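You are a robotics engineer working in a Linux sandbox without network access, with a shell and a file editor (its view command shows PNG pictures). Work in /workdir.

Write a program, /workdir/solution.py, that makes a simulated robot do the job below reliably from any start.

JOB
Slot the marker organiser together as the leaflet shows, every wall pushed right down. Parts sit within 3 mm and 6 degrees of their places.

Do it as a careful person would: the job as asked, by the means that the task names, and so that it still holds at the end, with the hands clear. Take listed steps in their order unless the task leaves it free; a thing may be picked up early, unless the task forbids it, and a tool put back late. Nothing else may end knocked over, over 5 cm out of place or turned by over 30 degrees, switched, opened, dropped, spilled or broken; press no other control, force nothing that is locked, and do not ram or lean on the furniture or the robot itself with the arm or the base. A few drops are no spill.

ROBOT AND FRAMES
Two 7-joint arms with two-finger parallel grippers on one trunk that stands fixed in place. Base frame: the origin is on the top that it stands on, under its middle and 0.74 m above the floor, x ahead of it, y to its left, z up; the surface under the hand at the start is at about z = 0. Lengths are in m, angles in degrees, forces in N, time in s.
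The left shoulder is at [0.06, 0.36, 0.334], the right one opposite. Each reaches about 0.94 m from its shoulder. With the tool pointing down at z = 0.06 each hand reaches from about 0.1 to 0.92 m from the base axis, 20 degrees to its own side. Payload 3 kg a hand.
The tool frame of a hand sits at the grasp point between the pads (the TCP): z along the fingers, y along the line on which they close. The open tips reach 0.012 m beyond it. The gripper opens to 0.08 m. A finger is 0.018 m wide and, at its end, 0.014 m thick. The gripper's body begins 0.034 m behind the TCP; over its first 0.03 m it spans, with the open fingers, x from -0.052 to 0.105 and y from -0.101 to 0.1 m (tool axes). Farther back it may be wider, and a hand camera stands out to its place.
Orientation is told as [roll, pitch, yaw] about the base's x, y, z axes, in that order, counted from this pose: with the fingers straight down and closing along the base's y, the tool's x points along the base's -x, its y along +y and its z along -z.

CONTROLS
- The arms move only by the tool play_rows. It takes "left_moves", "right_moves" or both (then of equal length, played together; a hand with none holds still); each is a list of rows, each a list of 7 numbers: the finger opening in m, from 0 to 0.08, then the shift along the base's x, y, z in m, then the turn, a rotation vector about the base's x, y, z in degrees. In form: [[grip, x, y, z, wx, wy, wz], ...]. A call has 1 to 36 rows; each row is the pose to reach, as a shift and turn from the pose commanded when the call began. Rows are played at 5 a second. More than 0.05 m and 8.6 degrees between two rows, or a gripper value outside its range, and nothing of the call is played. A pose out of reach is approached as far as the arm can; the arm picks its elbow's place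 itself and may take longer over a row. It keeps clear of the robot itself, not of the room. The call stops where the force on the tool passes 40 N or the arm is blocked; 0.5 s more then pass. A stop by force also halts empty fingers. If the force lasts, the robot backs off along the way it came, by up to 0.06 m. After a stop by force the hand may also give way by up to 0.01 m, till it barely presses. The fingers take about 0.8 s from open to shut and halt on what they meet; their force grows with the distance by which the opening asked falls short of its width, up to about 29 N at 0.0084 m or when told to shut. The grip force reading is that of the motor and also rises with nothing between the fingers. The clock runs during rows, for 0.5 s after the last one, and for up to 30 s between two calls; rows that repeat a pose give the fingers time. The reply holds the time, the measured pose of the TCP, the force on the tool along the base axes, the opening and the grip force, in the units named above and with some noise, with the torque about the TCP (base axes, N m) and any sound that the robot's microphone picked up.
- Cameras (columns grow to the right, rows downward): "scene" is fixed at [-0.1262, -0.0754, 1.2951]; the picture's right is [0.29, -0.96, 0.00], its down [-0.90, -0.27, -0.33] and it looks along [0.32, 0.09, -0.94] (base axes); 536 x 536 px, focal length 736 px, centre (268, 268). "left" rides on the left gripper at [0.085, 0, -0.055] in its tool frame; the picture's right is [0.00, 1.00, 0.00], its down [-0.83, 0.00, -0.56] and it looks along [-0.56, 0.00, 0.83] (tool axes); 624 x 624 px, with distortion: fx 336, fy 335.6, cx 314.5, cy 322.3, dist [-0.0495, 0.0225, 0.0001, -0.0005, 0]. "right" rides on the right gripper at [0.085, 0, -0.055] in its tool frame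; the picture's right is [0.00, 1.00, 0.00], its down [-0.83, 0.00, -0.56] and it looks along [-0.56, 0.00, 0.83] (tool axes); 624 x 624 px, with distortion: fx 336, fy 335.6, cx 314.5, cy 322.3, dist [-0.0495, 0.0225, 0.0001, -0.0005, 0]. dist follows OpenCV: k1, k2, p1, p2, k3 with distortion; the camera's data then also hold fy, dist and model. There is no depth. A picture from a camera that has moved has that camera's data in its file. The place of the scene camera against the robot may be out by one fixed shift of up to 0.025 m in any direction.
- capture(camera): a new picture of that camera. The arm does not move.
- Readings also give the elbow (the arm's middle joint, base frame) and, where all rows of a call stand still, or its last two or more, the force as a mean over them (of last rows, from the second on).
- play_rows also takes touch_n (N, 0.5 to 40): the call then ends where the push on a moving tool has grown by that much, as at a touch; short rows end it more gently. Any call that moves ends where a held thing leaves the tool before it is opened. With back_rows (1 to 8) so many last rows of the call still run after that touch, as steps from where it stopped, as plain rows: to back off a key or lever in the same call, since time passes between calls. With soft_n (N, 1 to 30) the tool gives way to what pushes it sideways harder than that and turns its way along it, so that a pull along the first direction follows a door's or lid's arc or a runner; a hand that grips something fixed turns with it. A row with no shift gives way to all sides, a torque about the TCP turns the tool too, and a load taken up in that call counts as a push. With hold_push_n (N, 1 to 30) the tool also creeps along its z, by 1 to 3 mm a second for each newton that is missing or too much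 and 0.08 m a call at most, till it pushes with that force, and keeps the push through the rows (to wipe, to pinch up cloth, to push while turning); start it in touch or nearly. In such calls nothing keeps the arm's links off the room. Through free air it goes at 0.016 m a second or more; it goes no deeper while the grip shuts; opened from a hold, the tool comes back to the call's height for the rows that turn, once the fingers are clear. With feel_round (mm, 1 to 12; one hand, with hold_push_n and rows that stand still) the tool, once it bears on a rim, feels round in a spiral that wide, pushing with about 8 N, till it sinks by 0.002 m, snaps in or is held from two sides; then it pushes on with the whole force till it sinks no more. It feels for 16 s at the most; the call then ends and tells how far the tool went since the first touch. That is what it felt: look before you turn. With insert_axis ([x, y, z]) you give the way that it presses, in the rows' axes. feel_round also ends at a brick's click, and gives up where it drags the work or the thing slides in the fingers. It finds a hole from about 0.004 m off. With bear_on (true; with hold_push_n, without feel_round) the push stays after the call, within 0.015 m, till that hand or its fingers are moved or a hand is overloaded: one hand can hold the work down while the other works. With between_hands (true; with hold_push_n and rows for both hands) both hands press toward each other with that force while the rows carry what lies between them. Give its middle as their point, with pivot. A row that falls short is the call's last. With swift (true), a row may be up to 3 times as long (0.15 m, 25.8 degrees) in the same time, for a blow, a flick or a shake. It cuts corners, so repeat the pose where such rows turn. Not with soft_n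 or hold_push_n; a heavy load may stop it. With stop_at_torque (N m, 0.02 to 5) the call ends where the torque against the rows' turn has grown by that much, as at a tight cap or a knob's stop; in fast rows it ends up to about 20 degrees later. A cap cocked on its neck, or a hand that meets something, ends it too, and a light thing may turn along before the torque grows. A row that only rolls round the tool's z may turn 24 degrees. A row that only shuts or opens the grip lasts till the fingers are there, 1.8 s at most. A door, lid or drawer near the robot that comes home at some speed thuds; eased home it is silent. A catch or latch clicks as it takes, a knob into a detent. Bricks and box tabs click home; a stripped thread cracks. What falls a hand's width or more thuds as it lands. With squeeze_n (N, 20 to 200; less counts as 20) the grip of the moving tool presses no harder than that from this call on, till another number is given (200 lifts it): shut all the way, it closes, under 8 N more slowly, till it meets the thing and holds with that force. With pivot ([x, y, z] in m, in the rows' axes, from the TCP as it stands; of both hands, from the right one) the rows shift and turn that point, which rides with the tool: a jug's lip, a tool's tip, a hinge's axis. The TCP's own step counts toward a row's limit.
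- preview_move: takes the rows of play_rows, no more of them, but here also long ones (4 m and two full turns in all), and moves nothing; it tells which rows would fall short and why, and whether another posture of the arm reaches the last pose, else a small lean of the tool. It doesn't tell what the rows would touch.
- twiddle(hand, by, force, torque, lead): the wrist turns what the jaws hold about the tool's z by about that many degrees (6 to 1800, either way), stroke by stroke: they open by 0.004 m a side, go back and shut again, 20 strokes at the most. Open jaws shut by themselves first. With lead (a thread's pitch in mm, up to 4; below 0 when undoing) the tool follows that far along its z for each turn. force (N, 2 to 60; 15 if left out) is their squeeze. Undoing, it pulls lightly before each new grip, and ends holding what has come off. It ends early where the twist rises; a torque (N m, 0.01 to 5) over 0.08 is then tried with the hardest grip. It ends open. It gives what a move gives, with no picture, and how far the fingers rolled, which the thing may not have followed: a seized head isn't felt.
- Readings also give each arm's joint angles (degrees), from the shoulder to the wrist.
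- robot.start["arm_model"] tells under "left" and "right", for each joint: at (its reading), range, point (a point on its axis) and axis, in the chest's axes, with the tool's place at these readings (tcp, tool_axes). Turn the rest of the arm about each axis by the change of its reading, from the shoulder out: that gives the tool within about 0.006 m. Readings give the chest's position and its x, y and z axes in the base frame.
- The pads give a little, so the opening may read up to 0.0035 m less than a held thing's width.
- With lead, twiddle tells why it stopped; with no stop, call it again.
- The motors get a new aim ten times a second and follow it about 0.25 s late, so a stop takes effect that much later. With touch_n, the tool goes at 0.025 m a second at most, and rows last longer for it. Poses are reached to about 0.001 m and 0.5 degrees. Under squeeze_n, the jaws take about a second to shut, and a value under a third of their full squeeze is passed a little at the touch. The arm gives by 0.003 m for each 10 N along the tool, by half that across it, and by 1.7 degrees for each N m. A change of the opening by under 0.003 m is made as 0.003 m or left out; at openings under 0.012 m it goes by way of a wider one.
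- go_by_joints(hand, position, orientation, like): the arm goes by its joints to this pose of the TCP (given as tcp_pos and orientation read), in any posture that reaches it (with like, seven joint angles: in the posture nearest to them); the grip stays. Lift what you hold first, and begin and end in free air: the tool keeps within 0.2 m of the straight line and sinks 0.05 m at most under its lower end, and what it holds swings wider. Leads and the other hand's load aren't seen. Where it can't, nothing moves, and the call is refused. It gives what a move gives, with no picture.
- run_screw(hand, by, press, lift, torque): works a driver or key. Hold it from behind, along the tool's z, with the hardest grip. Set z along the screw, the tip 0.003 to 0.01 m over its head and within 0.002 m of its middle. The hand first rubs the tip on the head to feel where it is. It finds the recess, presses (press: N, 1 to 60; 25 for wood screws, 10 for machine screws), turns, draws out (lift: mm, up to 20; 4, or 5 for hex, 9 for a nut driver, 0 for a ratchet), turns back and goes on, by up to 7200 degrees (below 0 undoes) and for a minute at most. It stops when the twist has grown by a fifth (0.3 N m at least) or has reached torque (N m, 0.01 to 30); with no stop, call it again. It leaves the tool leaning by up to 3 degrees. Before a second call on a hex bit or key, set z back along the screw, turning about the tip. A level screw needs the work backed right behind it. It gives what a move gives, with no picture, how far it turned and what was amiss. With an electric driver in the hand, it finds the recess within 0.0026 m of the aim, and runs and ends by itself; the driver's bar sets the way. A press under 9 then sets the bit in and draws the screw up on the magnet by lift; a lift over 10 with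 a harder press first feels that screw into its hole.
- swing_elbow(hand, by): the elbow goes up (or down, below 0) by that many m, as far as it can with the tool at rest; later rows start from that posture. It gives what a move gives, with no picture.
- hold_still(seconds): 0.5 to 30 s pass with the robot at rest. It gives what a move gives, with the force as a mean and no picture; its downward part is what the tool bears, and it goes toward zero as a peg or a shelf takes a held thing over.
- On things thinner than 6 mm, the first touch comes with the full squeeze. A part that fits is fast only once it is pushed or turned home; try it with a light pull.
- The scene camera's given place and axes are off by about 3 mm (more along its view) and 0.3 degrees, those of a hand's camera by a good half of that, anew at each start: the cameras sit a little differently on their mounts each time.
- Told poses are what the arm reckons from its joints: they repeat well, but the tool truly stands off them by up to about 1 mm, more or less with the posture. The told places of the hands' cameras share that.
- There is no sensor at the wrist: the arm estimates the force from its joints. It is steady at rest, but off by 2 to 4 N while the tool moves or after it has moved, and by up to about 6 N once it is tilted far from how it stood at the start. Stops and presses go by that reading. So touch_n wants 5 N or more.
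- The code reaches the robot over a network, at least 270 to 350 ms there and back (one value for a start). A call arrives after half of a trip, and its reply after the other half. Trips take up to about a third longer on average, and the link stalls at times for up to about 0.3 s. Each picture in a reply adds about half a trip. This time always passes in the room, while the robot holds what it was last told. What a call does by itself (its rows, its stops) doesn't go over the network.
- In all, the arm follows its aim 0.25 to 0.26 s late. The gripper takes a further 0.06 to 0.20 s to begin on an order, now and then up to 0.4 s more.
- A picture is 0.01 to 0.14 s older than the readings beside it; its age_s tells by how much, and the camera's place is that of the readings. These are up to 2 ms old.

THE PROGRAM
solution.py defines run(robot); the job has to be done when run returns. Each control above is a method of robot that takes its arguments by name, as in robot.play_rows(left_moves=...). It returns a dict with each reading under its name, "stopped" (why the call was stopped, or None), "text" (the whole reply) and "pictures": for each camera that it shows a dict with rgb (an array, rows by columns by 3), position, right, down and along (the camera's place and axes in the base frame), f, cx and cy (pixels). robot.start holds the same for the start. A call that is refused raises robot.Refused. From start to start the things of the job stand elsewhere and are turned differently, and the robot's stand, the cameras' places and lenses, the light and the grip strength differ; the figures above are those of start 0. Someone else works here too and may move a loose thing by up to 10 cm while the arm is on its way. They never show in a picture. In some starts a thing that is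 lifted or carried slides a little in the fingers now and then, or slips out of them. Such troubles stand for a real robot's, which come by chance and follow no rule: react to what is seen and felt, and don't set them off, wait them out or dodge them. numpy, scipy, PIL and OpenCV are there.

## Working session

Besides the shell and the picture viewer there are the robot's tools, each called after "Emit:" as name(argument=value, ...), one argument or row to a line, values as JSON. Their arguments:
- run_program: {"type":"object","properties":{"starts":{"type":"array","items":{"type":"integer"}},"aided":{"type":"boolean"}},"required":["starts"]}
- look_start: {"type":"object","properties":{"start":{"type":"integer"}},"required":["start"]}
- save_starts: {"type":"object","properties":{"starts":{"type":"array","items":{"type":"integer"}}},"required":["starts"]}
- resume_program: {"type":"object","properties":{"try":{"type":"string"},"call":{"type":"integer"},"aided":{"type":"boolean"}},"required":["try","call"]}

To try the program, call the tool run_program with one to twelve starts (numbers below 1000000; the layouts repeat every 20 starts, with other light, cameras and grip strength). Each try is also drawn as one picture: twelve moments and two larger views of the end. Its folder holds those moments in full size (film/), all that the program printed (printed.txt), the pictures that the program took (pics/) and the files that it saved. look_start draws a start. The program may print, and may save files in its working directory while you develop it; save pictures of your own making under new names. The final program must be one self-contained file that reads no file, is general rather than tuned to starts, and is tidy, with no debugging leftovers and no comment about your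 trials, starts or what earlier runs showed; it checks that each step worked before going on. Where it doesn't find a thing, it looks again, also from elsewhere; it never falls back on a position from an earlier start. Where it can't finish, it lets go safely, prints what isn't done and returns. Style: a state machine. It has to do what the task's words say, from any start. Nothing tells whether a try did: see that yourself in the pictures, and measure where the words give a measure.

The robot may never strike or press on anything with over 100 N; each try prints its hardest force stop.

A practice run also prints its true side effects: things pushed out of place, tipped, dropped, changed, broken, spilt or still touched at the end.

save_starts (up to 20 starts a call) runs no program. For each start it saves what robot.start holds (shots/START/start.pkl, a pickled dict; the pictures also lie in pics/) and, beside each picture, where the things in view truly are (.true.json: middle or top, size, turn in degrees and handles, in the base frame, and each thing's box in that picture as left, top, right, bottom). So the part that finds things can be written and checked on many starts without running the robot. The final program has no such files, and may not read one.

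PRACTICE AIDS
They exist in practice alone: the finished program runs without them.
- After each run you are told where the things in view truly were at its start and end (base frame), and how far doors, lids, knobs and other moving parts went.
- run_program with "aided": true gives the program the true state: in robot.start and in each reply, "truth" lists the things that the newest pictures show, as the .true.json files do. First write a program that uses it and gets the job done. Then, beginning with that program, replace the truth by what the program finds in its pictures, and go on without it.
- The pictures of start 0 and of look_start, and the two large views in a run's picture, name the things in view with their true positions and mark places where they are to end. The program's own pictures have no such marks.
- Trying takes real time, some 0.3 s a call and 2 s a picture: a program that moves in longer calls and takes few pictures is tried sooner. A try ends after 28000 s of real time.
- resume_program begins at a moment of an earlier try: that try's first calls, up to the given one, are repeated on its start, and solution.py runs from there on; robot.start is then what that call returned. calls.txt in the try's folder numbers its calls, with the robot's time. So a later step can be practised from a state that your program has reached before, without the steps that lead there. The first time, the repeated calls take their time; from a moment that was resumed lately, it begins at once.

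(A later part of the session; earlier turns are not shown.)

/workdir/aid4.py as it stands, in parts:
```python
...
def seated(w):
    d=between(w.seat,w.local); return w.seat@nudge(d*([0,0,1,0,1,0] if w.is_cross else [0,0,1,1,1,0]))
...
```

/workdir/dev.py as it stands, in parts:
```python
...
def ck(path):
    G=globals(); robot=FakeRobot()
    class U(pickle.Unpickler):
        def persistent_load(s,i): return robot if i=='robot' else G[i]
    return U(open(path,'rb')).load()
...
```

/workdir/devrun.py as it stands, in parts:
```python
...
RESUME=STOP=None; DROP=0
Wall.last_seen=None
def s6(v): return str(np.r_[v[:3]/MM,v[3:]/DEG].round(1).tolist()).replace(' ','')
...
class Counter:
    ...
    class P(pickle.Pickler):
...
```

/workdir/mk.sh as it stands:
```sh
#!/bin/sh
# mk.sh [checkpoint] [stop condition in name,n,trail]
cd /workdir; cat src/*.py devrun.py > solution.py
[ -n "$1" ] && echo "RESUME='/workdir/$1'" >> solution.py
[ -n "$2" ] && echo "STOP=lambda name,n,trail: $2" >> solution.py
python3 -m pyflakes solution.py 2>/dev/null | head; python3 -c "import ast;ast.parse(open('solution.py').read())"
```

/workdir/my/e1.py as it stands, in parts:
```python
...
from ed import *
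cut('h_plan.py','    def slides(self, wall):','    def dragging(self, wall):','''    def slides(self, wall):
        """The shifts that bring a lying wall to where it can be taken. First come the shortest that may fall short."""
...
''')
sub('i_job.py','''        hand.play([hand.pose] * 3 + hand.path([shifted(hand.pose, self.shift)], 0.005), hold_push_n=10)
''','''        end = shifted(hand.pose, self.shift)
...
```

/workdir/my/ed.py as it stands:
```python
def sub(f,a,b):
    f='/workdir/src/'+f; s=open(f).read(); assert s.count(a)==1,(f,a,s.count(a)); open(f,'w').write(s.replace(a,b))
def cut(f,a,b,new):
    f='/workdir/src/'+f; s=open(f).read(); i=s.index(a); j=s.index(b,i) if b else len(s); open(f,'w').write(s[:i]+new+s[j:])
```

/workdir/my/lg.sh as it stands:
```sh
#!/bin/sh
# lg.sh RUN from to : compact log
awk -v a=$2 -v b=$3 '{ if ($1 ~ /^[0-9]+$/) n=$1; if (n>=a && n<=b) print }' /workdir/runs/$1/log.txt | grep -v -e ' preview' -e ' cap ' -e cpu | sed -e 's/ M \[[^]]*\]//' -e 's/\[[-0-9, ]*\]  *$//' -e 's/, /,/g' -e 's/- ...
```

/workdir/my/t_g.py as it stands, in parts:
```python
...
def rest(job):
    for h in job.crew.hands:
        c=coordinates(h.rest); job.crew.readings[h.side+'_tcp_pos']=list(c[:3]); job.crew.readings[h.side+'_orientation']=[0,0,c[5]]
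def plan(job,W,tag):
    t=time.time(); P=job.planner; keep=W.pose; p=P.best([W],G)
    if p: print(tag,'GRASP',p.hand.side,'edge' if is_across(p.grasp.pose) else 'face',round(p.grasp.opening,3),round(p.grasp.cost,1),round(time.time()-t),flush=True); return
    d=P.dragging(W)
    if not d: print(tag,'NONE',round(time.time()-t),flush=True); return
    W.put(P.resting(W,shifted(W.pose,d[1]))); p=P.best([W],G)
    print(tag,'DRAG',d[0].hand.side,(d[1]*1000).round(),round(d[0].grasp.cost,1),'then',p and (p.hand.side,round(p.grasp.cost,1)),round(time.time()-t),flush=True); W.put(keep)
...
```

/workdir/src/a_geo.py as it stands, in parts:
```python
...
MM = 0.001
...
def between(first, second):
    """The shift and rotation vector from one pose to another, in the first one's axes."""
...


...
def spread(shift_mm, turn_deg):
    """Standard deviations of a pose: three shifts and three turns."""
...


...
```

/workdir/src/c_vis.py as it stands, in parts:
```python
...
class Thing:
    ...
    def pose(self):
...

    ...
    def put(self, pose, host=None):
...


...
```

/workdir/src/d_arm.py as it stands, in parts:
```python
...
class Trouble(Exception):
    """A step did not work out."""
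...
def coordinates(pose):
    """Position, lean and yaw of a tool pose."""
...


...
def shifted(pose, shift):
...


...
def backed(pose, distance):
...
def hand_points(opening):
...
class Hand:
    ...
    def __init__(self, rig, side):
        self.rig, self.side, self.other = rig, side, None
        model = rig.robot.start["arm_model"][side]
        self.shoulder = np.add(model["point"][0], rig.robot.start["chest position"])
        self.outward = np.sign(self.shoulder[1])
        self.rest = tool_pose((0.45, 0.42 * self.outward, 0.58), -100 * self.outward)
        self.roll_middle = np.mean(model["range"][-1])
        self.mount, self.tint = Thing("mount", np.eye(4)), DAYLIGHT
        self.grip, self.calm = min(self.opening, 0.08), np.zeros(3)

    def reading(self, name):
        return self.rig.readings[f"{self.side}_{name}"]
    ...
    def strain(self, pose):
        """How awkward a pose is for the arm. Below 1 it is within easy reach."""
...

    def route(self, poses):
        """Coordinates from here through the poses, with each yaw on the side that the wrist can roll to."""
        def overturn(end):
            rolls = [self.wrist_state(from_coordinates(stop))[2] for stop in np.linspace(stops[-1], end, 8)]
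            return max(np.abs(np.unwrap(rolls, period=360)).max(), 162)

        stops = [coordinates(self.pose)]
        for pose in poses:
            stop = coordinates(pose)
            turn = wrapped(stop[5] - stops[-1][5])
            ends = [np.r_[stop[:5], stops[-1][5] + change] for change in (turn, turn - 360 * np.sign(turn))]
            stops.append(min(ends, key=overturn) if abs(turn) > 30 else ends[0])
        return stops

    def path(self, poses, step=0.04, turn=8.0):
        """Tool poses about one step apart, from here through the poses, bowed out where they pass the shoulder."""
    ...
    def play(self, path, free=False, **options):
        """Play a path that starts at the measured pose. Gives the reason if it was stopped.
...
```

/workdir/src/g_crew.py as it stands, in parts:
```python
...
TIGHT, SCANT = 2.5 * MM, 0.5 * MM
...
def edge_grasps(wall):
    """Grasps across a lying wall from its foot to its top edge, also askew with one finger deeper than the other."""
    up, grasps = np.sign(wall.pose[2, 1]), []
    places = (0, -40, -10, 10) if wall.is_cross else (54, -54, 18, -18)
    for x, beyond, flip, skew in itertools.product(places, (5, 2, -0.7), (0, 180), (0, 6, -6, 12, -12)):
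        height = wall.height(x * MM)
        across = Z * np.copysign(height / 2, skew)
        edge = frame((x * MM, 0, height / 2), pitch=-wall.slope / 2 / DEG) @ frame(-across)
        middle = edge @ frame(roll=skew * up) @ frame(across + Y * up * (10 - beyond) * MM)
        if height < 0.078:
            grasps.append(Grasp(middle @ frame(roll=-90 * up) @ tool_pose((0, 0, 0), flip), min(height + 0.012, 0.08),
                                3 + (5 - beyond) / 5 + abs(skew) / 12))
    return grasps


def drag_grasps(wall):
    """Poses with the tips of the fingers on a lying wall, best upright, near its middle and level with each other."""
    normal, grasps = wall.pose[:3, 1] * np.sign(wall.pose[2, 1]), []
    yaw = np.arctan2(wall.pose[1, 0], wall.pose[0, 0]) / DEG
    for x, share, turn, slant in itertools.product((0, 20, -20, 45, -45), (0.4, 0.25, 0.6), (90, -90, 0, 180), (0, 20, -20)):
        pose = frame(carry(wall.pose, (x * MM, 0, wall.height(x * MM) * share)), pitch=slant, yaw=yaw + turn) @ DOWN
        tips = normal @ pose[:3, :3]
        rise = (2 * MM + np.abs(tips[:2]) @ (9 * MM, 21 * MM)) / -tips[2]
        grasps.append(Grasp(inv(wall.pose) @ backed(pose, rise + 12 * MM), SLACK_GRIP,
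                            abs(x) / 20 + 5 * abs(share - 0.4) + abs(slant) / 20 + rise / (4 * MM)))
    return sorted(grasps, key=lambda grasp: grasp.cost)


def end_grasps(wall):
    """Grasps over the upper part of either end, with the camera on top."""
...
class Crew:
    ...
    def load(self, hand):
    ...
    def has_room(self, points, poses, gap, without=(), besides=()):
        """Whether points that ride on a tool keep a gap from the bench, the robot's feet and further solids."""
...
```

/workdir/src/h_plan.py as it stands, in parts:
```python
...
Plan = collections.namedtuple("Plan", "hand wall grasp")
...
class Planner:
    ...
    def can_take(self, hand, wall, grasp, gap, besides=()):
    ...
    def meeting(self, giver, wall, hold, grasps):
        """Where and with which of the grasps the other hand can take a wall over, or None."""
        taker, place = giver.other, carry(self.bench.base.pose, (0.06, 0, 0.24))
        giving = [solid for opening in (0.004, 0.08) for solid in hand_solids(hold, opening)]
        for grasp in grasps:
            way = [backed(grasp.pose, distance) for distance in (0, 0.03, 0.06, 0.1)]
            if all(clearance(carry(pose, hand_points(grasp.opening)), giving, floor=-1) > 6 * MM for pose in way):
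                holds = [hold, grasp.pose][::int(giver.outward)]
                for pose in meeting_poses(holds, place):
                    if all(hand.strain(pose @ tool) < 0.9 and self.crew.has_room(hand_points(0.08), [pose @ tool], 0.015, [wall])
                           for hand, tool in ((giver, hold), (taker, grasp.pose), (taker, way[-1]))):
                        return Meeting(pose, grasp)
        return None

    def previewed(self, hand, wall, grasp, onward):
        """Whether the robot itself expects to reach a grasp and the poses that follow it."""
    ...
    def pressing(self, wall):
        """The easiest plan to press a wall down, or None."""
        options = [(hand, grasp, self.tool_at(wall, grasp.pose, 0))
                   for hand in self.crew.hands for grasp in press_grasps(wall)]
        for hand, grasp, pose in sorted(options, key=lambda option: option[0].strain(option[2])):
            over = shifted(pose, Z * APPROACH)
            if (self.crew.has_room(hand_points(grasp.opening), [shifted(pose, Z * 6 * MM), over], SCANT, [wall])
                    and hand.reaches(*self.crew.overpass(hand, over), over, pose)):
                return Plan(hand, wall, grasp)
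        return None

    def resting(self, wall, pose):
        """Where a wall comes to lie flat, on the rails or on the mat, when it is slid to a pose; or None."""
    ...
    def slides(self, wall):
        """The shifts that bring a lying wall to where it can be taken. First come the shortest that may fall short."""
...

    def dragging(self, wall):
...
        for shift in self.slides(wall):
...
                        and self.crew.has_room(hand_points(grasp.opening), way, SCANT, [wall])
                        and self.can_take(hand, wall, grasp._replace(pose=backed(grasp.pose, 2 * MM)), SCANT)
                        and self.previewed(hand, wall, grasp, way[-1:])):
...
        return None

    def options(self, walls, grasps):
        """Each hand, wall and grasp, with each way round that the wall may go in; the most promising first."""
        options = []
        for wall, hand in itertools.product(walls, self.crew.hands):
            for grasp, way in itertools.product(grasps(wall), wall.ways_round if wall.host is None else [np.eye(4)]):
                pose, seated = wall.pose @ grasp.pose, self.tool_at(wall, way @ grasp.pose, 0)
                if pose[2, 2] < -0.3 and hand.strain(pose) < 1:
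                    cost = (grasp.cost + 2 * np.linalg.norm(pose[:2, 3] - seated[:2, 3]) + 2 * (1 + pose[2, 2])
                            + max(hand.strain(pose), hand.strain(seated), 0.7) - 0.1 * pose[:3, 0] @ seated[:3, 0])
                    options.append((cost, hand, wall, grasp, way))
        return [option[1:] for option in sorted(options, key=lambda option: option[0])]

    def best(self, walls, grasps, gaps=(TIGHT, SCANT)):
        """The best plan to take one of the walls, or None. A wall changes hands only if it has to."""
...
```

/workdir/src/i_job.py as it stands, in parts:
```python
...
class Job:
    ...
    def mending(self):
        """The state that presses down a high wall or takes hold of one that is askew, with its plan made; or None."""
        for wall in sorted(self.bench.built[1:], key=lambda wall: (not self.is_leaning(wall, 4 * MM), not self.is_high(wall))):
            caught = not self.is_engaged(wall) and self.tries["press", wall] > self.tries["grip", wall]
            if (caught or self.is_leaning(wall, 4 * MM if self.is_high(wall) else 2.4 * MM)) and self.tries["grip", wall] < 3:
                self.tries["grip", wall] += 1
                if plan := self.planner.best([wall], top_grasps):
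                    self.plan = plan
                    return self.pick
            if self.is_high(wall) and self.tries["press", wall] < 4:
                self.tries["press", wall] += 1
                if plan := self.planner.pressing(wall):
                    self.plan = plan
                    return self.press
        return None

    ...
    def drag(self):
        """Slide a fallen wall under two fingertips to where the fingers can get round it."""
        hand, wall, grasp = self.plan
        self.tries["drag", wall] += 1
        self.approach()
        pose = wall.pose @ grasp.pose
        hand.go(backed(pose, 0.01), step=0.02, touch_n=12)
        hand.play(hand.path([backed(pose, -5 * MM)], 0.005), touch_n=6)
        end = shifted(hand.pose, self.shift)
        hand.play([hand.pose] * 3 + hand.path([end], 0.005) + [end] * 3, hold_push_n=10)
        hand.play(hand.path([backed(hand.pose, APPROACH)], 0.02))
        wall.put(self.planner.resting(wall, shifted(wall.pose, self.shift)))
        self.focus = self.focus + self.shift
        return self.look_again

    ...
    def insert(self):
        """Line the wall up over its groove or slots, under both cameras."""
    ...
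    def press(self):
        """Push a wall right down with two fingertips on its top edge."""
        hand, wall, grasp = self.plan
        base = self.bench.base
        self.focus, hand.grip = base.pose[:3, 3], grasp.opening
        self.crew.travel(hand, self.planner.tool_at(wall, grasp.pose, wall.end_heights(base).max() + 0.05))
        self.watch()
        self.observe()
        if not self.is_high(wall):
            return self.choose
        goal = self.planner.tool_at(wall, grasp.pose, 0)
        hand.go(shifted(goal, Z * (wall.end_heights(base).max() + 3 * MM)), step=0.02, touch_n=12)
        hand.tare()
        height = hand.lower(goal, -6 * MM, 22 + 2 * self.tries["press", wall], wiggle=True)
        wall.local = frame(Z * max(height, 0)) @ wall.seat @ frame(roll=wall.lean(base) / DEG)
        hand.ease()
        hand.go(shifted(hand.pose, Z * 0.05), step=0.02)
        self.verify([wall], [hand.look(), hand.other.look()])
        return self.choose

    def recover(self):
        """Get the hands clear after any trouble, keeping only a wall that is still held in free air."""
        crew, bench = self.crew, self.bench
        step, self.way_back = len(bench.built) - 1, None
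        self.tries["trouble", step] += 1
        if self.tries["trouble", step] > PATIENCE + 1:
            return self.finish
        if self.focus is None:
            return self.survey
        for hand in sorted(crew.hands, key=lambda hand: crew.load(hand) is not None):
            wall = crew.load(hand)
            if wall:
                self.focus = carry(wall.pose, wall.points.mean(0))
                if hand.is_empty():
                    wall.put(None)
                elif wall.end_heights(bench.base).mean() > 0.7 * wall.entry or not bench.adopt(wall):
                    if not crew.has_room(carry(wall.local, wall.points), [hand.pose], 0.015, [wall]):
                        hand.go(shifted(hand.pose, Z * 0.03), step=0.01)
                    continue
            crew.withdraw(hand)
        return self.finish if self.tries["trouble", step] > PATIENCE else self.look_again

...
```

View /workdir/my/c.png

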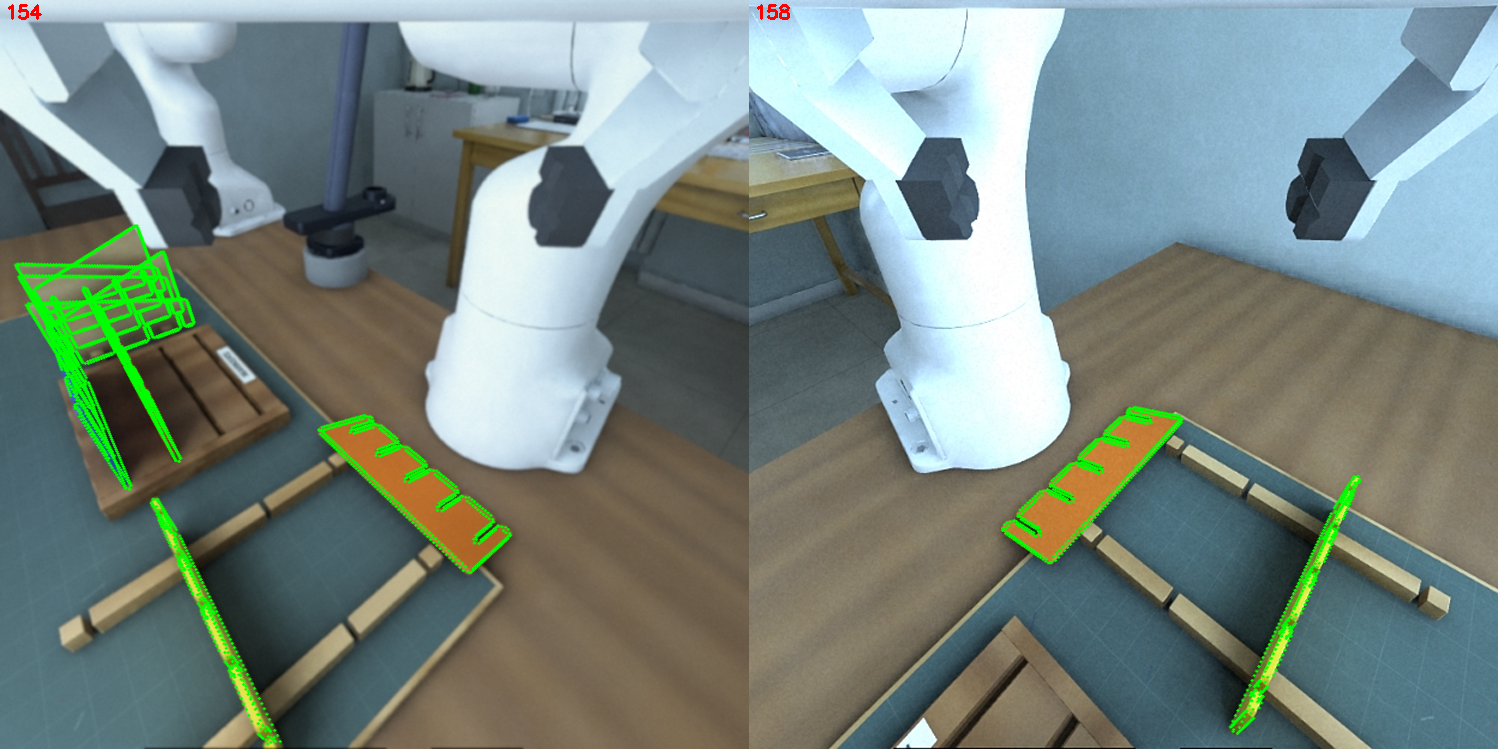

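```bash
cd /workdir; python3 - <<'EOF'
import sys; sys.path.insert(0,'/workdir/my')
from ed import *
cut('h_plan.py','    def dragging(self, wall):','    def options(self, walls, grasps):','''    def dragging(self, wall):
        """A plan and a shift to slide a lying wall to where it can be taken, or at least part of the way; or None."""
        for shift in self.slides(wall):
            for share, grasp, hand in itertools.product((1, 0.7, 0.45), drag_grasps(wall), self.crew.hands):
                way = [shifted(wall.pose @ grasp.pose, part) for part in np.linspace(0, shift * share, 5)]
                if (np.linalg.norm(shift * share) > 0.015 and max(map(hand.strain, way)) < 1
                        and self.crew.has_room(hand_points(grasp.opening), way, SCANT, [wall])
                        and self.can_take(hand, wall, grasp._replace(pose=backed(grasp.pose, 2 * MM)), SCANT)
                        and self.previewed(hand, wall, grasp, way[-1:])):
                    return Plan(hand, wall, grasp), shift * share
        return None

''')
EOF
cat > my/t_o2.py <<'EOF'
import sys,re; sys.path.insert(0,'/workdir/my')
from t_g import *
job=ck('runs/043_start32/ck_161_choose.ck'); B=job.bench; W=B.long_walls[2]; P=job.planner; rest(job)
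for k in range(4):
    p=P.best([W],G)
    if p: print('grasp',p.hand.side,p.grasp.cost); break
    d=P.dragging(W); print(d and (d[0].hand.side,(d[1]*1000).round(),coordinates(W.pose@d[0].grasp.pose)))
    if not d: break
    W.put(P.resting(W,shifted(W.pose,d[1]))); print(W.local)
EOF
python3 my/t_o2.py; sh my/lg.sh 043_start33 696 720 200
```

```text
('right', array([40.,  0.,  0.]), array([   0.19,    0.37,    0.03,   -0.61,   19.99, -178.26]))
[[-0.03  0.   -1.    0.26]
 [ 1.    0.   -0.03  0.37]
 [ 0.   -1.   -0.    0.03]
 [ 0.    0.    0.    1.  ]]
('right', array([ 28., -28.,   0.]), array([   0.24,    0.37,    0.04,    0.  ,    0.  , -178.3 ]))
[[-0.03  0.   -1.    0.29]
 [ 1.    0.   -0.03  0.34]
 [ 0.   -1.   -0.    0.03]
 [ 0.    0.    0.    1.  ]]
grasp right 3.0
697 r 10 [0.3729,-0.2303,0.4507] [-28.5,-5.1,141.0] F [-0.8,1.0,-0.4] w 0.0145 
698 r swing_elbow [0.3737,-0.2305,0.4513] [-28.4,-5.3,141.0] F [0.4,1.5,0.5] w 0.0145 
699 r 9 [0.3056,-0.0627,0.3373] [-51.9,19.1,165.0] F [-0.6,1.3,0.6] w 0.0145 
700 r swing_elbow [0.3052,-0.063,0.3374] [-52.0,19.0,164.9] F [-0.6,-0.4,1.4] w 0.0145 
702 r 4 [0.3289,-0.0197,0.3021] [-52.4,19.0,165.3] F [1.6,1.8,0.2] w 0.0145 
703 r swing_elbow [0.3298,-0.0199,0.3022] [-52.4,19.0,165.2] F [0.6,0.7,0.5] w 0.0145 
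705 r 3 [0.3468,0.0135,0.2736] [-52.0,18.9,165.3] F [-0.7,1.2,-1.2] w 0.0145 
706 r 2 [0.3489,0.0171,0.2692] [-51.5,18.8,165.4] F [1.3,0.4,2.7] w 0.0145 
!! the right hand fell short
== recover 706
707 r 4 [0.3216,-0.0329,0.3109] [-51.5,18.8,165.3] F [1.5,0.5,2.4] w 0.0145 
708 l hold_still [0.3995,0.0623,0.2444] [-51.2,-0.5,9.0] F [1.7,1.7,1.2] w 0.0626 
== look_again 708
710 r 10 [0.3895,-0.2369,0.4535] [-24.2,-7.0,136.4] F [-0.4,1.1,0.8] w 0.0145 
711 r 9 [0.45,-0.4193,0.5794] [0.2,-0.2,99.8] F [-0.4,0.7,0.9] w 0.0145 
== bring 711
== hand_over 711
712 l 11 [0.3662,0.076,0.2379] [-46.5,-9.5,-28.0] F [-0.1,-0.3,1.2] w 0.0623 
714 r 12 [0.428,-0.2424,0.455] [24.3,-15.4,41.0] F [0.2,0.9,1.0] w 0.0145 
715 r 11 [0.408,-0.082,0.3412] [53.6,13.7,0.6] F [-0.6,-0.4,0.6] w 0.0145 
717 r 4 [0.3994,-0.0365,0.3058] [54.1,13.4,0.2] F [0.2,0.1,1.0] w 0.0145 
719 r 3 [0.3925,0.0067,0.277] [54.3,13.9,0.3] F [0.2,-0.4,0] w 0.0145 
720 r 2 [0.3878,0.0296,0.2599] [54.1,13.5,0.3] F [0.1,-0.8,1.9] w 0.0145 
```

```bash
cd /workdir; ./mk.sh runs/043_start32/ck_161_choose.ck "trail.count('[')>=4 or 'Ry' in trail or 'Ly' in trail"; tail -2 solution.py
```

```text
RESUME='/workdir/runs/043_start32/ck_161_choose.ck'
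STOP=lambda name,n,trail: trail.count('[')>=4 or 'Ry' in trail or 'Ly' in trail
```

Emit:
resume_program(
  try="043_start32",
  call=161,
  aided=true,
)

```text
start 32: the program ran to its end; ended at 774 s after 199 calls; force stops 0; side effects: none; picture: runs/044_start32/film.png
truly, at the start (base frame, m): yellow long wall middle [0.361, 0.372, 0.034], turned -90.0 degrees; orange long wall middle [0.237, 0.372, 0.041], turned -90.0 degrees; red long wall middle [0.423, 0.372, 0.048], turned -90.0 degrees; blue long wall middle [0.299, 0.372, 0.055], turned -90.0 degrees; sloping cross wall middle [0.315, 0.012, 0.052], turned 0.0 degrees; sloping cross wall middle [0.315, -0.028, 0.052], turned -180.0 degrees; sloping cross wall middle [0.315, -0.068, 0.052], turned 0.0 degrees; sloping cross wall middle [0.315, -0.108, 0.052], turned 0.0 degrees; sloping cross wall middle [0.315, -0.148, 0.052], turned -180.0 degrees; organiser leaflet middle [0.63, 0.064, 0.133], turned -91.0 degrees; organiser work board middle [0.355, 0.15, 0.012], turned -90.0 degrees; grooved organiser base middle [0.315, 0.15, 0.019], turned -90.0 degrees
truly, at the end (base frame, m): yellow long wall middle [0.361, 0.372, 0.034], turned -90.0 degrees; orange long wall middle [0.192, 0.366, 0.014], turned -88.0 degrees; red long wall middle [0.335, 0.151, 0.06], turned -90.0 degrees; blue long wall middle [0.375, 0.151, 0.067], turned -90.0 degrees; sloping cross wall middle [0.315, 0.012, 0.052], turned 0.0 degrees; sloping cross wall middle [0.315, -0.028, 0.052], turned -180.0 degrees; sloping cross wall middle [0.315, -0.068, 0.052], turned 0.0 degrees; sloping cross wall middle [0.315, -0.108, 0.052], turned 0.0 degrees; sloping cross wall middle [0.315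, -0.148, 0.052], turned -180.0 degrees
 drag look_again press-Rr drag look_again press-Rr drag look_again drag look_again drag look_again [335 choose: there is no way to take the orange] recover look_again [343 choose: there is no way to take the orange] recover look_again [351 choose: there is no way to take the orange] recover look_again [360 choose: there is no way to take the orange]
```

```bash
cd /workdir; sh my/lg.sh 044_start32 161 215 200 | grep -v swing | cut -c1-220; grep -A12 '== drag' runs/044_start32/log.txt | grep -E '^[0-9]+ r [0-9][0-9] ' | cut -c1-130
```

```text
== drag 169
170 r 9 [0.3738,-0.1571,0.4197] [5.4,-4.0,127.0] F [-0.3,-0.1,-1.0] w 0.0137 
171 r 9 [0.2861,0.1376,0.2391] [6.0,-13.0,157.2] F [-0.1,1.2,-0.3] w 0.0137 
172 r 8 [0.2181,0.3673,0.0976] [-0.1,-20.0,-178.4] F [-0.5,0.3,-0.8] w 0.0137 
175 r 3 [0.1986,0.3655,0.0428] [0.3,-19.6,-178.0] F [-0.5,2.0,-0.1] w 0.0137 
176 r 4 [0.1959,0.3657,0.0372] [0.3,-19.6,-178.0] F [-0.5,1.9,0] w 0.0137 
177 r 14 [0.1961,0.3657,0.0361] [0.3,-19.6,-178.0] F [0,2.0,0.2] w 0.0137 
178 r 4 [0.2188,0.3659,0.1024] [0.2,-19.5,-178.1] F [-1.8,1.5,-0.5] w 0.0137 
== look_again 178
179 r 9 [0.2961,0.1042,0.2616] [5.8,-11.6,153.8] F [-1.1,1.3,0.1] w 0.0137 
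180 r 9 [0.3827,-0.1908,0.4407] [4.4,-3.2,123.9] F [-1.1,1.5,0] w 0.0137 
182 r 8 [0.4499,-0.4194,0.58] [-0.2,-0.2,99.9] F [-0.7,0.6,-0.9] w 0.0137 
183 l 11 [0.2858,0.4316,0.2744] [0.2,-16.9,-129.9] F [-2.6,-1.2,1.9] w 0.0798 
186 l 11 [0.4499,0.4201,0.5801] [0.1,-0.1,-100.0] F [-0.2,-0.8,0.5] w 0.0798 
187 r 11 [0.3684,-0.0612,0.4275] [1.9,-8.2,114.7] F [-0.6,1.7,0] w 0.0798 
188 r 11 [0.2862,0.2987,0.2739] [0.1,-16.8,129.9] F [-1.6,1.2,-0.9] w 0.0798 
190 r 11 [0.3683,-0.0592,0.4276] [2.1,-8.1,115.2] F [-0.9,1.0,-1.3] w 0.0798 
191 r 11 [0.4504,-0.419,0.58] [0,0.0,100.2] F [-0.6,0.7,-0.6] w 0.0798 
== choose 191
== press 192
193 r 10 [0.3932,-0.1358,0.3711] [-0.2,-0.2,140.2] F [-1.0,0.7,0.1] w 0.0798 
194 r 10 [0.3359,0.1486,0.162] [0,0.2,-179.9] F [0.1,0.4,-0.7] w 0.0798 
196 l 11 [0.4114,0.3106,0.2407] [0,-29.8,-115.3] F [-1.6,-1.9,-0.5] w 0.0798 
   measure [315.2,149.5,9.0,0,0,0.1] b[0.3,0,0.3,0,0.2,-0.1] r[-0.1,0,0.9,0.2,0.2,0] sup 0.75
== choose 198
199 l 11 [0.4496,0.4195,0.5802] [0,-0.2,-99.9] F [1.8,0.2,-0.3] w 0.0798 
200 r 10 [0.393,-0.1351,0.3714] [0.1,-0.3,140.1] F [-0.9,1.3,-0.7] w 0.0798 
201 r 10 [0.4499,-0.4189,0.58] [0.2,-0.3,100.1] F [-0.9,1.4,-0.4] w 0.0798 
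== drag 209
210 r 9 [0.3729,-0.1576,0.4191] [5.3,-4.1,127.0] F [-0.4,0.7,-0.2] w 0.0137 
211 r 9 [0.2854,0.1376,0.2386] [5.8,-12.9,157.2] F [-0.4,1.2,0] w 0.0137 
212 r 8 [0.2184,0.3675,0.0971] [-0.1,-19.9,-178.4] F [0.7,0.4,-0.9] w 0.0137 
215 r 3 [0.1976,0.3654,0.0425] [-0.1,-19.9,-178.4] F [-0.6,1.4,-0.2] w 0.0137 
177 r 14 t=352.6 [0.1961, 0.3657, 0.0361] [0.3, -19.6, -178.0] F [0.0, 2.0, 0.2] M [-0.17, 0.16, 0.09] w 0.0137 [55, 66, 32, 66, -
217 r 14 t=440.8 [0.1961, 0.3657, 0.0378] [0.0, -19.3, -178.3] F [-1.1, 1.6, -0.7] M [-0.17, -0.09, 0.15] w 0.0137 [37, 92, 77, 64
259 r 14 t=529.7 [0.1961, 0.3658, 0.0368] [-0.2, -19.6, -178.2] F [0.2, 1.1, 0.5] M [0.03, 0.15, 0.0] w 0.014 [55, 66, 32, 67, -12
290 r 14 t=598.9 [0.1953, 0.3662, 0.0356] [0.2, -19.8, -178.0] F [-0.2, 1.5, -0.9] M [-0.02, 0.08, 0.1] w 0.0143 [56, 66, 31, 66, 
320 r 14 t=663.7 [0.1958, 0.3661, 0.0354] [-0.1, -19.9, -178.1] F [-0.7, 1.1, -0.2] M [-0.05, 0.1, 0.04] w 0.014 [56, 66, 31, 67, 
```

```bash
cd /workdir; grep -E '^(16[2-9]|17[0-8]) ' runs/044_start32/log.txt | cut -c1-420; head -20 runs/044_start32/calls.txt | cut -c1-200 | tail -12
```

```text
162 preview ['right'] right hand would fall short: row 8 (row 8: the arm would meet the robot's body; short by 0.029 m and 0.0 degrees; another posture of the arm reaches the last pose)
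163 preview ['right'] right hand would fall short: row 6, 8 (row 6: the arm would meet the other arm; short by 0.019 m and 0.0 degrees; another posture of the arm reaches the last pose)
164 preview ['right'] right hand would fall short: row 6, 8 (row 6: the arm would meet the other arm; short by 0.022 m and 0.0 degrees; another posture of the arm reaches the last pose)
165 preview ['right'] every row is in reach
166 preview ['right'] every row is in reach
167 preview ['right'] right hand would fall short: row 9 (row 9: the arm would meet the other arm; short by 0.029 m and 0.0 degrees; another posture of the arm reaches the last pose)
168 preview ['right'] every row is in reach
169 preview ['right'] every row is in reach
170 r 9 t=339.5 [0.3738, -0.1571, 0.4197] [5.4, -4.0, 127.0] F [-0.3, -0.1, -1.0] M [-0.06, 0.25, 0.02] w 0.0137 [14, -31, 14, 134, 10, 82, -104]  
171 r 9 t=342.1 [0.2861, 0.1376, 0.2391] [6.0, -13.0, 157.2] F [-0.1, 1.2, -0.3] M [-0.14, -0.03, -0.05] w 0.0137 [30, 12, 33, 120, 7, 58, -99]  
172 r 8 t=345.2 [0.2181, 0.3673, 0.0976] [-0.1, -20.0, -178.4] F [-0.5, 0.3, -0.8] M [-0.04, -0.01, -0.05] w 0.0137 [54, 61, 32, 66, -9, 64, -105]  
173 r swing_elbow t=346.3 [0.2184, 0.3674, 0.0979] [-0.1, -20.0, -178.4] F [-0.5, 0.3, -0.7] M [-0.05, 0.01, -0.02] w 0.0137 [54, 61, 32, 66, -9, 64, -105]  
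174 cap right
175 r 3 t=350.0 [0.1986, 0.3655, 0.0428] [0.3, -19.6, -178.0] F [-0.5, 2.0, -0.1] M [-0.13, 0.09, 0.04] w 0.0137 [55, 66, 32, 67, -13, 60, -104]  
176 r 4 t=351.4 [0.1959, 0.3657, 0.0372] [0.3, -19.6, -178.0] F [-0.5, 1.9, 0.0] M [-0.12, 0.15, 0.08] w 0.0137 [55, 66, 32, 66, -13, 59, -104]  
177 r 14 t=352.6 [0.1961, 0.3657, 0.0361] [0.3, -19.6, -178.0] F [0.0, 2.0, 0.2] M [-0.17, 0.16, 0.09] w 0.0137 [55, 66, 32, 66, -13, 59, -104]  
178 r 4 t=354.2 [0.2188, 0.3659, 0.1024] [0.2, -19.5, -178.1] F [-1.8, 1.5, -0.5] M [-0.27, -0.04, 0.0] w 0.0137 [52, 62, 35, 66, -14, 65, -103]  
9 16.7 s capture
10 19.2 s play_rows
11 21.7 s play_rows
12 22.8 s swing_elbow
13 25.2 s play_rows
14 27.6 s play_rows
15 27.9 s capture
16 30.5 s play_rows
17 32.9 s play_rows
18 40.8 s play_rows
19 43.0 s play_rows
20 44.4 s swing_elbow
```

```bash
cd /workdir; python3 - <<'EOF'
import sys; sys.path.insert(0,'/workdir/my')
from ed import *
sub('d_arm.py','''        self.grip, self.calm = min(self.opening, 0.08), np.zeros(3)
''','''        self.grip, self.calm = min(self.opening, 0.08), np.zeros(3)
        self.troubles = []
''')
sub('d_arm.py','''    def route(self, poses):''','''    def distrust(self, pose):
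        """A cost for a pose that is much like one at which the hand has met with trouble."""
        return sum(3 * np.exp(-np.sum((between(other, pose) / spread(35, 25)) ** 2)) for other in self.troubles)

    def route(self, poses):''')
sub('h_plan.py','''                    if all(hand.strain(pose @ tool) < 0.9 and self.crew.has_room(hand_points(0.08), [pose @ tool], 0.015, [wall])
''','''                    if all(hand.strain(pose @ tool) < 0.9 and hand.distrust(pose @ tool) < 1
                           and self.crew.has_room(hand_points(0.08), [pose @ tool], 0.015, [wall])
''')
cut('h_plan.py','    def dragging(self, wall):','    def options(self, walls, grasps):','''    def dragging(self, wall):
        """A plan and a shift to slide a lying wall to where it can be taken, or at least part of the way; or None."""
        plans = sorted((Plan(hand, wall, grasp) for grasp in drag_grasps(wall) for hand in self.crew.hands),
                       key=lambda plan: plan.grasp.cost + plan.hand.distrust(wall.pose @ plan.grasp.pose))
        for shift in self.slides(wall):
            for share, (hand, _, grasp) in itertools.product((1, 0.7, 0.45), plans):
                way = [shifted(wall.pose @ grasp.pose, part) for part in np.linspace(0, shift * share, 5)]
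                if (np.linalg.norm(shift * share) > 0.015 and max(map(hand.strain, way)) < 1
                        and self.crew.has_room(hand_points(grasp.opening), way, SCANT, [wall])
                        and self.can_take(hand, wall, grasp._replace(pose=backed(grasp.pose, 2 * MM)), SCANT)
                        and self.previewed(hand, wall, grasp, [backed(way[0], -0.02), way[-1]])):
                    return Plan(hand, wall, grasp), shift * share
        return None

''')
sub('g_crew.py','''    return sorted(grasps, key=lambda grasp: grasp.cost)


def end_grasps''','''    return grasps


def end_grasps''')
sub('h_plan.py','''                            + max(hand.strain(pose), hand.strain(seated), 0.7) - 0.1 * pose[:3, 0] @ seated[:3, 0])
''','''                            + max(hand.strain(pose), hand.strain(seated), 0.7) - 0.1 * pose[:3, 0] @ seated[:3, 0]
                            + hand.distrust(pose))
''')
sub('h_plan.py','key=lambda option: option[0].strain(option[2])):','key=lambda option: option[0].strain(option[2]) + option[0].distrust(option[2])):')
sub('i_job.py','''        hand.play(hand.path([backed(pose, -5 * MM)], 0.005), touch_n=6)
        end =''','''        if not hand.play(hand.path([backed(pose, -10 * MM)], 0.005), touch_n=6):
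            raise Trouble(f"the fingers do not get down onto the {wall.name}")
        end =''')
sub('i_job.py','''            wall = crew.load(hand)
            if wall:
                self.focus''','''            wall = crew.load(hand)
            hand.troubles.append(hand.pose)
            if wall:
                self.focus''')
EOF
sed -i 's/^Wall.last_seen=None/Wall.last_seen=None; Hand.troubles=property(lambda s:s.__dict__.setdefault("_t",[]),lambda s,v:None)/' dev.py devrun.py
grep -n "def between" -A6 src/a_geo.py; grep -n "def spread" -A4 src/a_geo.py; grep -E '^(10[56][0-9]) ' runs/040_start23/log.txt | grep -A3 -B1 'changed by' | cut -c1-330
```

```text
32:def between(first, second):
33-    """The shift and rotation vector from one pose to another, in the first one's axes."""
34-    pose = inv(first) @ second
35-    return np.r_[pose[:3, 3], Rotation.from_matrix(pose[:3, :3]).as_rotvec()]
36-
37-
38-def inv(pose):
53:def spread(shift_mm, turn_deg):
54-    """Standard deviations of a pose: three shifts and three turns."""
55-    return np.r_[np.ones(3) * shift_mm * MM, np.ones(3) * turn_deg * DEG]
56-
57-
1059 l 3 t=2221.2 [0.3155, -0.1863, 0.0524] [0.4, 23.3, -89.1] F [2.6, -1.1, 0.4] M [0.07, 0.24, 0.09] w 0.0143 [56, 45, 13, 94, -20, 66, -10]  
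1060 l 3 t=2223.1 [0.316, -0.1833, 0.042] [-0.2, 23.4, -89.3] F [3.3, -1.1, -0.2] M [0.11, 0.37, 0.11] w 0.0143 [56, 46, 13, 94, -20, 65, -10] stopped in row 3 (left hand): the force on the tool changed by as much as was asked; the commanded pose now lies on the row's line, as far along as the tool got 
1061 l 10 t=2226.0 [0.2914, -0.2072, 0.0416] [0.1, 22.9, -89.3] F [2.5, 0.5, 12.5] M [-0.11, 0.28, 0.06] w 0.0143 [58, 48, 14, 90, -19, 66, -8]  
1062 l 4 t=2227.8 [0.291, -0.2321, 0.1003] [0.0, 23.2, -89.1] F [1.8, 0.0, -1.4] M [-0.13, 0.08, 0.0] w 0.0143 [59, 46, 15, 84, -18, 75, -9]  
1063 l 12 t=2231.2 [0.3746, 0.1099, 0.3511] [-1.4, 10.9, -94.9] F [0.2, -1.1, -1.7] M [0.18, 0.0, -0.13] w 0.0143 [35, -22, 6, 137, -6, 72, -52]  
```

```bash
cd /workdir; python3 - <<'EOF'
import sys; sys.path.insert(0,'/workdir/my')
from ed import *
sub('i_job.py','self.tries["press", wall] < 4:','self.tries["press", wall] < 7:')
sub('i_job.py','22 + 2 * self.tries["press", wall], wiggle=True)','min(22 + 2 * self.tries["press", wall], 30), wiggle=True)')
EOF
./mk.sh runs/043_start32/ck_161_choose.ck "trail.count('[')>=4 or 'Ry' in trail or 'Ly' in trail"; tail -2 solution.py
```

```text
RESUME='/workdir/runs/043_start32/ck_161_choose.ck'
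STOP=lambda name,n,trail: trail.count('[')>=4 or 'Ry' in trail or 'Ly' in trail
```

Emit:
resume_program(
  try="043_start32",
  call=161,
  aided=true,
)

```text
start 32: the program ran to its end; ended at 530 s after 80 calls; force stops 0; side effects: none; picture: runs/045_start32/film.png
truly, at the start (base frame, m): yellow long wall middle [0.361, 0.372, 0.034], turned -90.0 degrees; orange long wall middle [0.237, 0.372, 0.041], turned -90.0 degrees; red long wall middle [0.423, 0.372, 0.048], turned -90.0 degrees; blue long wall middle [0.299, 0.372, 0.055], turned -90.0 degrees; sloping cross wall middle [0.315, 0.012, 0.052], turned 0.0 degrees; sloping cross wall middle [0.315, -0.028, 0.052], turned -180.0 degrees; sloping cross wall middle [0.315, -0.068, 0.052], turned 0.0 degrees; sloping cross wall middle [0.315, -0.108, 0.052], turned 0.0 degrees; sloping cross wall middle [0.315, -0.148, 0.052], turned -180.0 degrees; organiser leaflet middle [0.63, 0.064, 0.133], turned -91.0 degrees; organiser work board middle [0.355, 0.15, 0.012], turned -90.0 degrees; grooved organiser base middle [0.315, 0.15, 0.019], turned -90.0 degrees
truly, at the end (base frame, m): yellow long wall middle [0.361, 0.372, 0.034], turned -90.0 degrees; orange long wall middle [0.192, 0.366, 0.014], turned -88.0 degrees; red long wall middle [0.335, 0.151, 0.06], turned -90.0 degrees; blue long wall middle [0.375, 0.151, 0.067], turned -90.0 degrees; sloping cross wall middle [0.315, 0.012, 0.052], turned 0.0 degrees; sloping cross wall middle [0.315, -0.028, 0.052], turned -180.0 degrees; sloping cross wall middle [0.315, -0.068, 0.052], turned 0.0 degrees; sloping cross wall middle [0.315, -0.108, 0.052], turned 0.0 degrees; sloping cross wall middle [0.315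, -0.148, 0.052], turned -180.0 degrees
 [171 choose: there is no way to take the orange] recover look_again [192 choose: there is no way to take the orange] recover look_again [211 choose: there is no way to take the orange] recover look_again press-Rr [241 choose: there is no way to take the orange]
```

```bash
cd /workdir; grep -E '^(16[2-9]|17[0-1]) ' runs/045_start32/log.txt | cut -c1-260; grep cpu runs/045_start32/log.txt | head -3; python3 - <<'EOF'
import sys; sys.path.insert(0,'/workdir/my')
from t_g import *
job=ck('runs/043_start32/ck_161_choose.ck'); B=job.bench; W=B.long_walls[2]; P=job.planner; rest(job)
P.previewed=lambda hand,wall,grasp,on: print(hand.side,coordinates(wall.pose@grasp.pose).round(3).tolist(),(on[-1][:3,3]-(wall.pose@grasp.pose)[:3,3]).round(3)*1000)
P.dragging(W)
EOF
```

```text
162 preview ['right'] right hand would fall short: row 8 (row 8: the arm would meet the robot's body; short by 0.029 m and 0.0 degrees; another posture of the arm reaches the last pose)
163 preview ['right'] right hand would fall short: row 6, 8 (row 6: the arm would meet the other arm; short by 0.019 m and 0.0 degrees; another posture of the arm reaches the last pose)
164 preview ['right'] right hand would fall short: row 6, 8 (row 6: the arm would meet the other arm; short by 0.022 m and 0.0 degrees; another posture of the arm reaches the last pose)
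165 preview ['right'] every row is in reach
166 preview ['right'] every row is in reach
167 preview ['right'] right hand would fall short: row 9 (row 9: the arm would meet the other arm; short by 0.029 m and 0.0 degrees; another posture of the arm reaches the last pose)
168 preview ['right'] every row is in reach
169 preview ['right'] right hand would fall short: row 9 (row 9: the arm would meet the robot's body; short by 0.021 m and 0.0 degrees; another posture of the arm reaches the last pose)
170 preview ['right'] right hand would fall short: row 9 (row 9: the arm would meet the robot's body; short by 0.021 m and 0.0 degrees; another posture of the arm reaches the last pose)
171 preview ['right'] right hand would fall short: row 9 (row 9: the arm would meet the robot's body; short by 0.021 m and 0.0 degrees; another posture of the arm reaches the last pose)
   cpu 27.0
   cpu 0.0
   cpu 1.6
right [0.265, 0.349, 0.03, 0.0, -0.0, 91.697] [  71. -229.  216.]
right [0.265, 0.349, 0.033, 0.0, -0.0, 91.697] [  78. -220.  217.]
right [0.265, 0.349, 0.036, 0.0, -0.0, 91.697] [  78. -221.  216.]
right [0.273, 0.349, 0.03, 0.0, -0.0, 91.697] [  63. -229.  216.]
right [0.273, 0.349, 0.033, 0.0, -0.0, 91.697] [  70. -220.  217.]
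right [0.273, 0.349, 0.036, 0.0, -0.0, 91.697] [  70. -221.  216.]
right [0.281, 0.349, 0.03, 0.0, -0.0, 91.697] [  55. -229.  216.]
right [0.281, 0.349, 0.027, 0.178, -5.997, 91.697] [  64. -235.  208.]
right [0.281, 0.349, 0.033, 0.0, -0.0, 91.697] [  62. -220.  217.]
right [0.281, 0.349, 0.027, 0.178, -5.997, -88.303] [  67. -227.  192.]
right [0.281, 0.349, 0.03, 0.178, -5.997, 91.697] [  56. -229.  216.]
right [0.281, 0.349, 0.036, 0.0, -0.0, 91.697] [  62. -221.  216.]
right [0.281, 0.349, 0.03, 0.178, -5.997, -88.303] [  49. -214.  207.]
right [0.28, 0.385, 0.03, 0.178, -5.997, 91.697] [  78. -260.  207.]
right [0.28, 0.385, 0.03, 0.178, -5.997, -88.303] [  73. -253.  203.]
right [0.28, 0.349, 0.032, 0.178, -5.997, 91.697] [  56. -230.  214.]
right [0.282, 0.349, 0.032, -0.178, 5.997, 91.697] [  61. -220.  219.]
right [0.28, 0.349, 0.032, 0.178, -5.997, -88.303] [  49. -215.  205.]
right [0.279, 0.385, 0.032, 0.178, -5.997, 91.697] [  78. -260.  206.]
right [0.279, 0.385, 0.032, 0.178, -5.997, -88.303] [  73. -253.  202.]
right [0.289, 0.349, 0.027, 0.178, -5.997, 91.697] [  56. -235.  208.]
right [0.289, 0.349, 0.033, 0.0, -0.0, 91.697] [  54. -220.  217.]
right [0.289, 0.349, 0.027, 0.178, -5.997, -88.303] [  59. -227.  192.]
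right [0.289, 0.349, 0.03, 0.178, -5.997, 91.697] [  48. -229.  216.]
right [0.289, 0.349, 0.036, 0.0, -0.0, 91.697] [  54. -221.  216.]
right [0.289, 0.349, 0.03, 0.178, -5.997, -88.303] [  41. -214.  207.]
right [0.288, 0.349, 0.032, 0.178, -5.997, 91.697] [  48. -230.  214.]
right [0.288, 0.349, 0.032, 0.178, -5.997, -88.303] [  41. -215.  205.]
```

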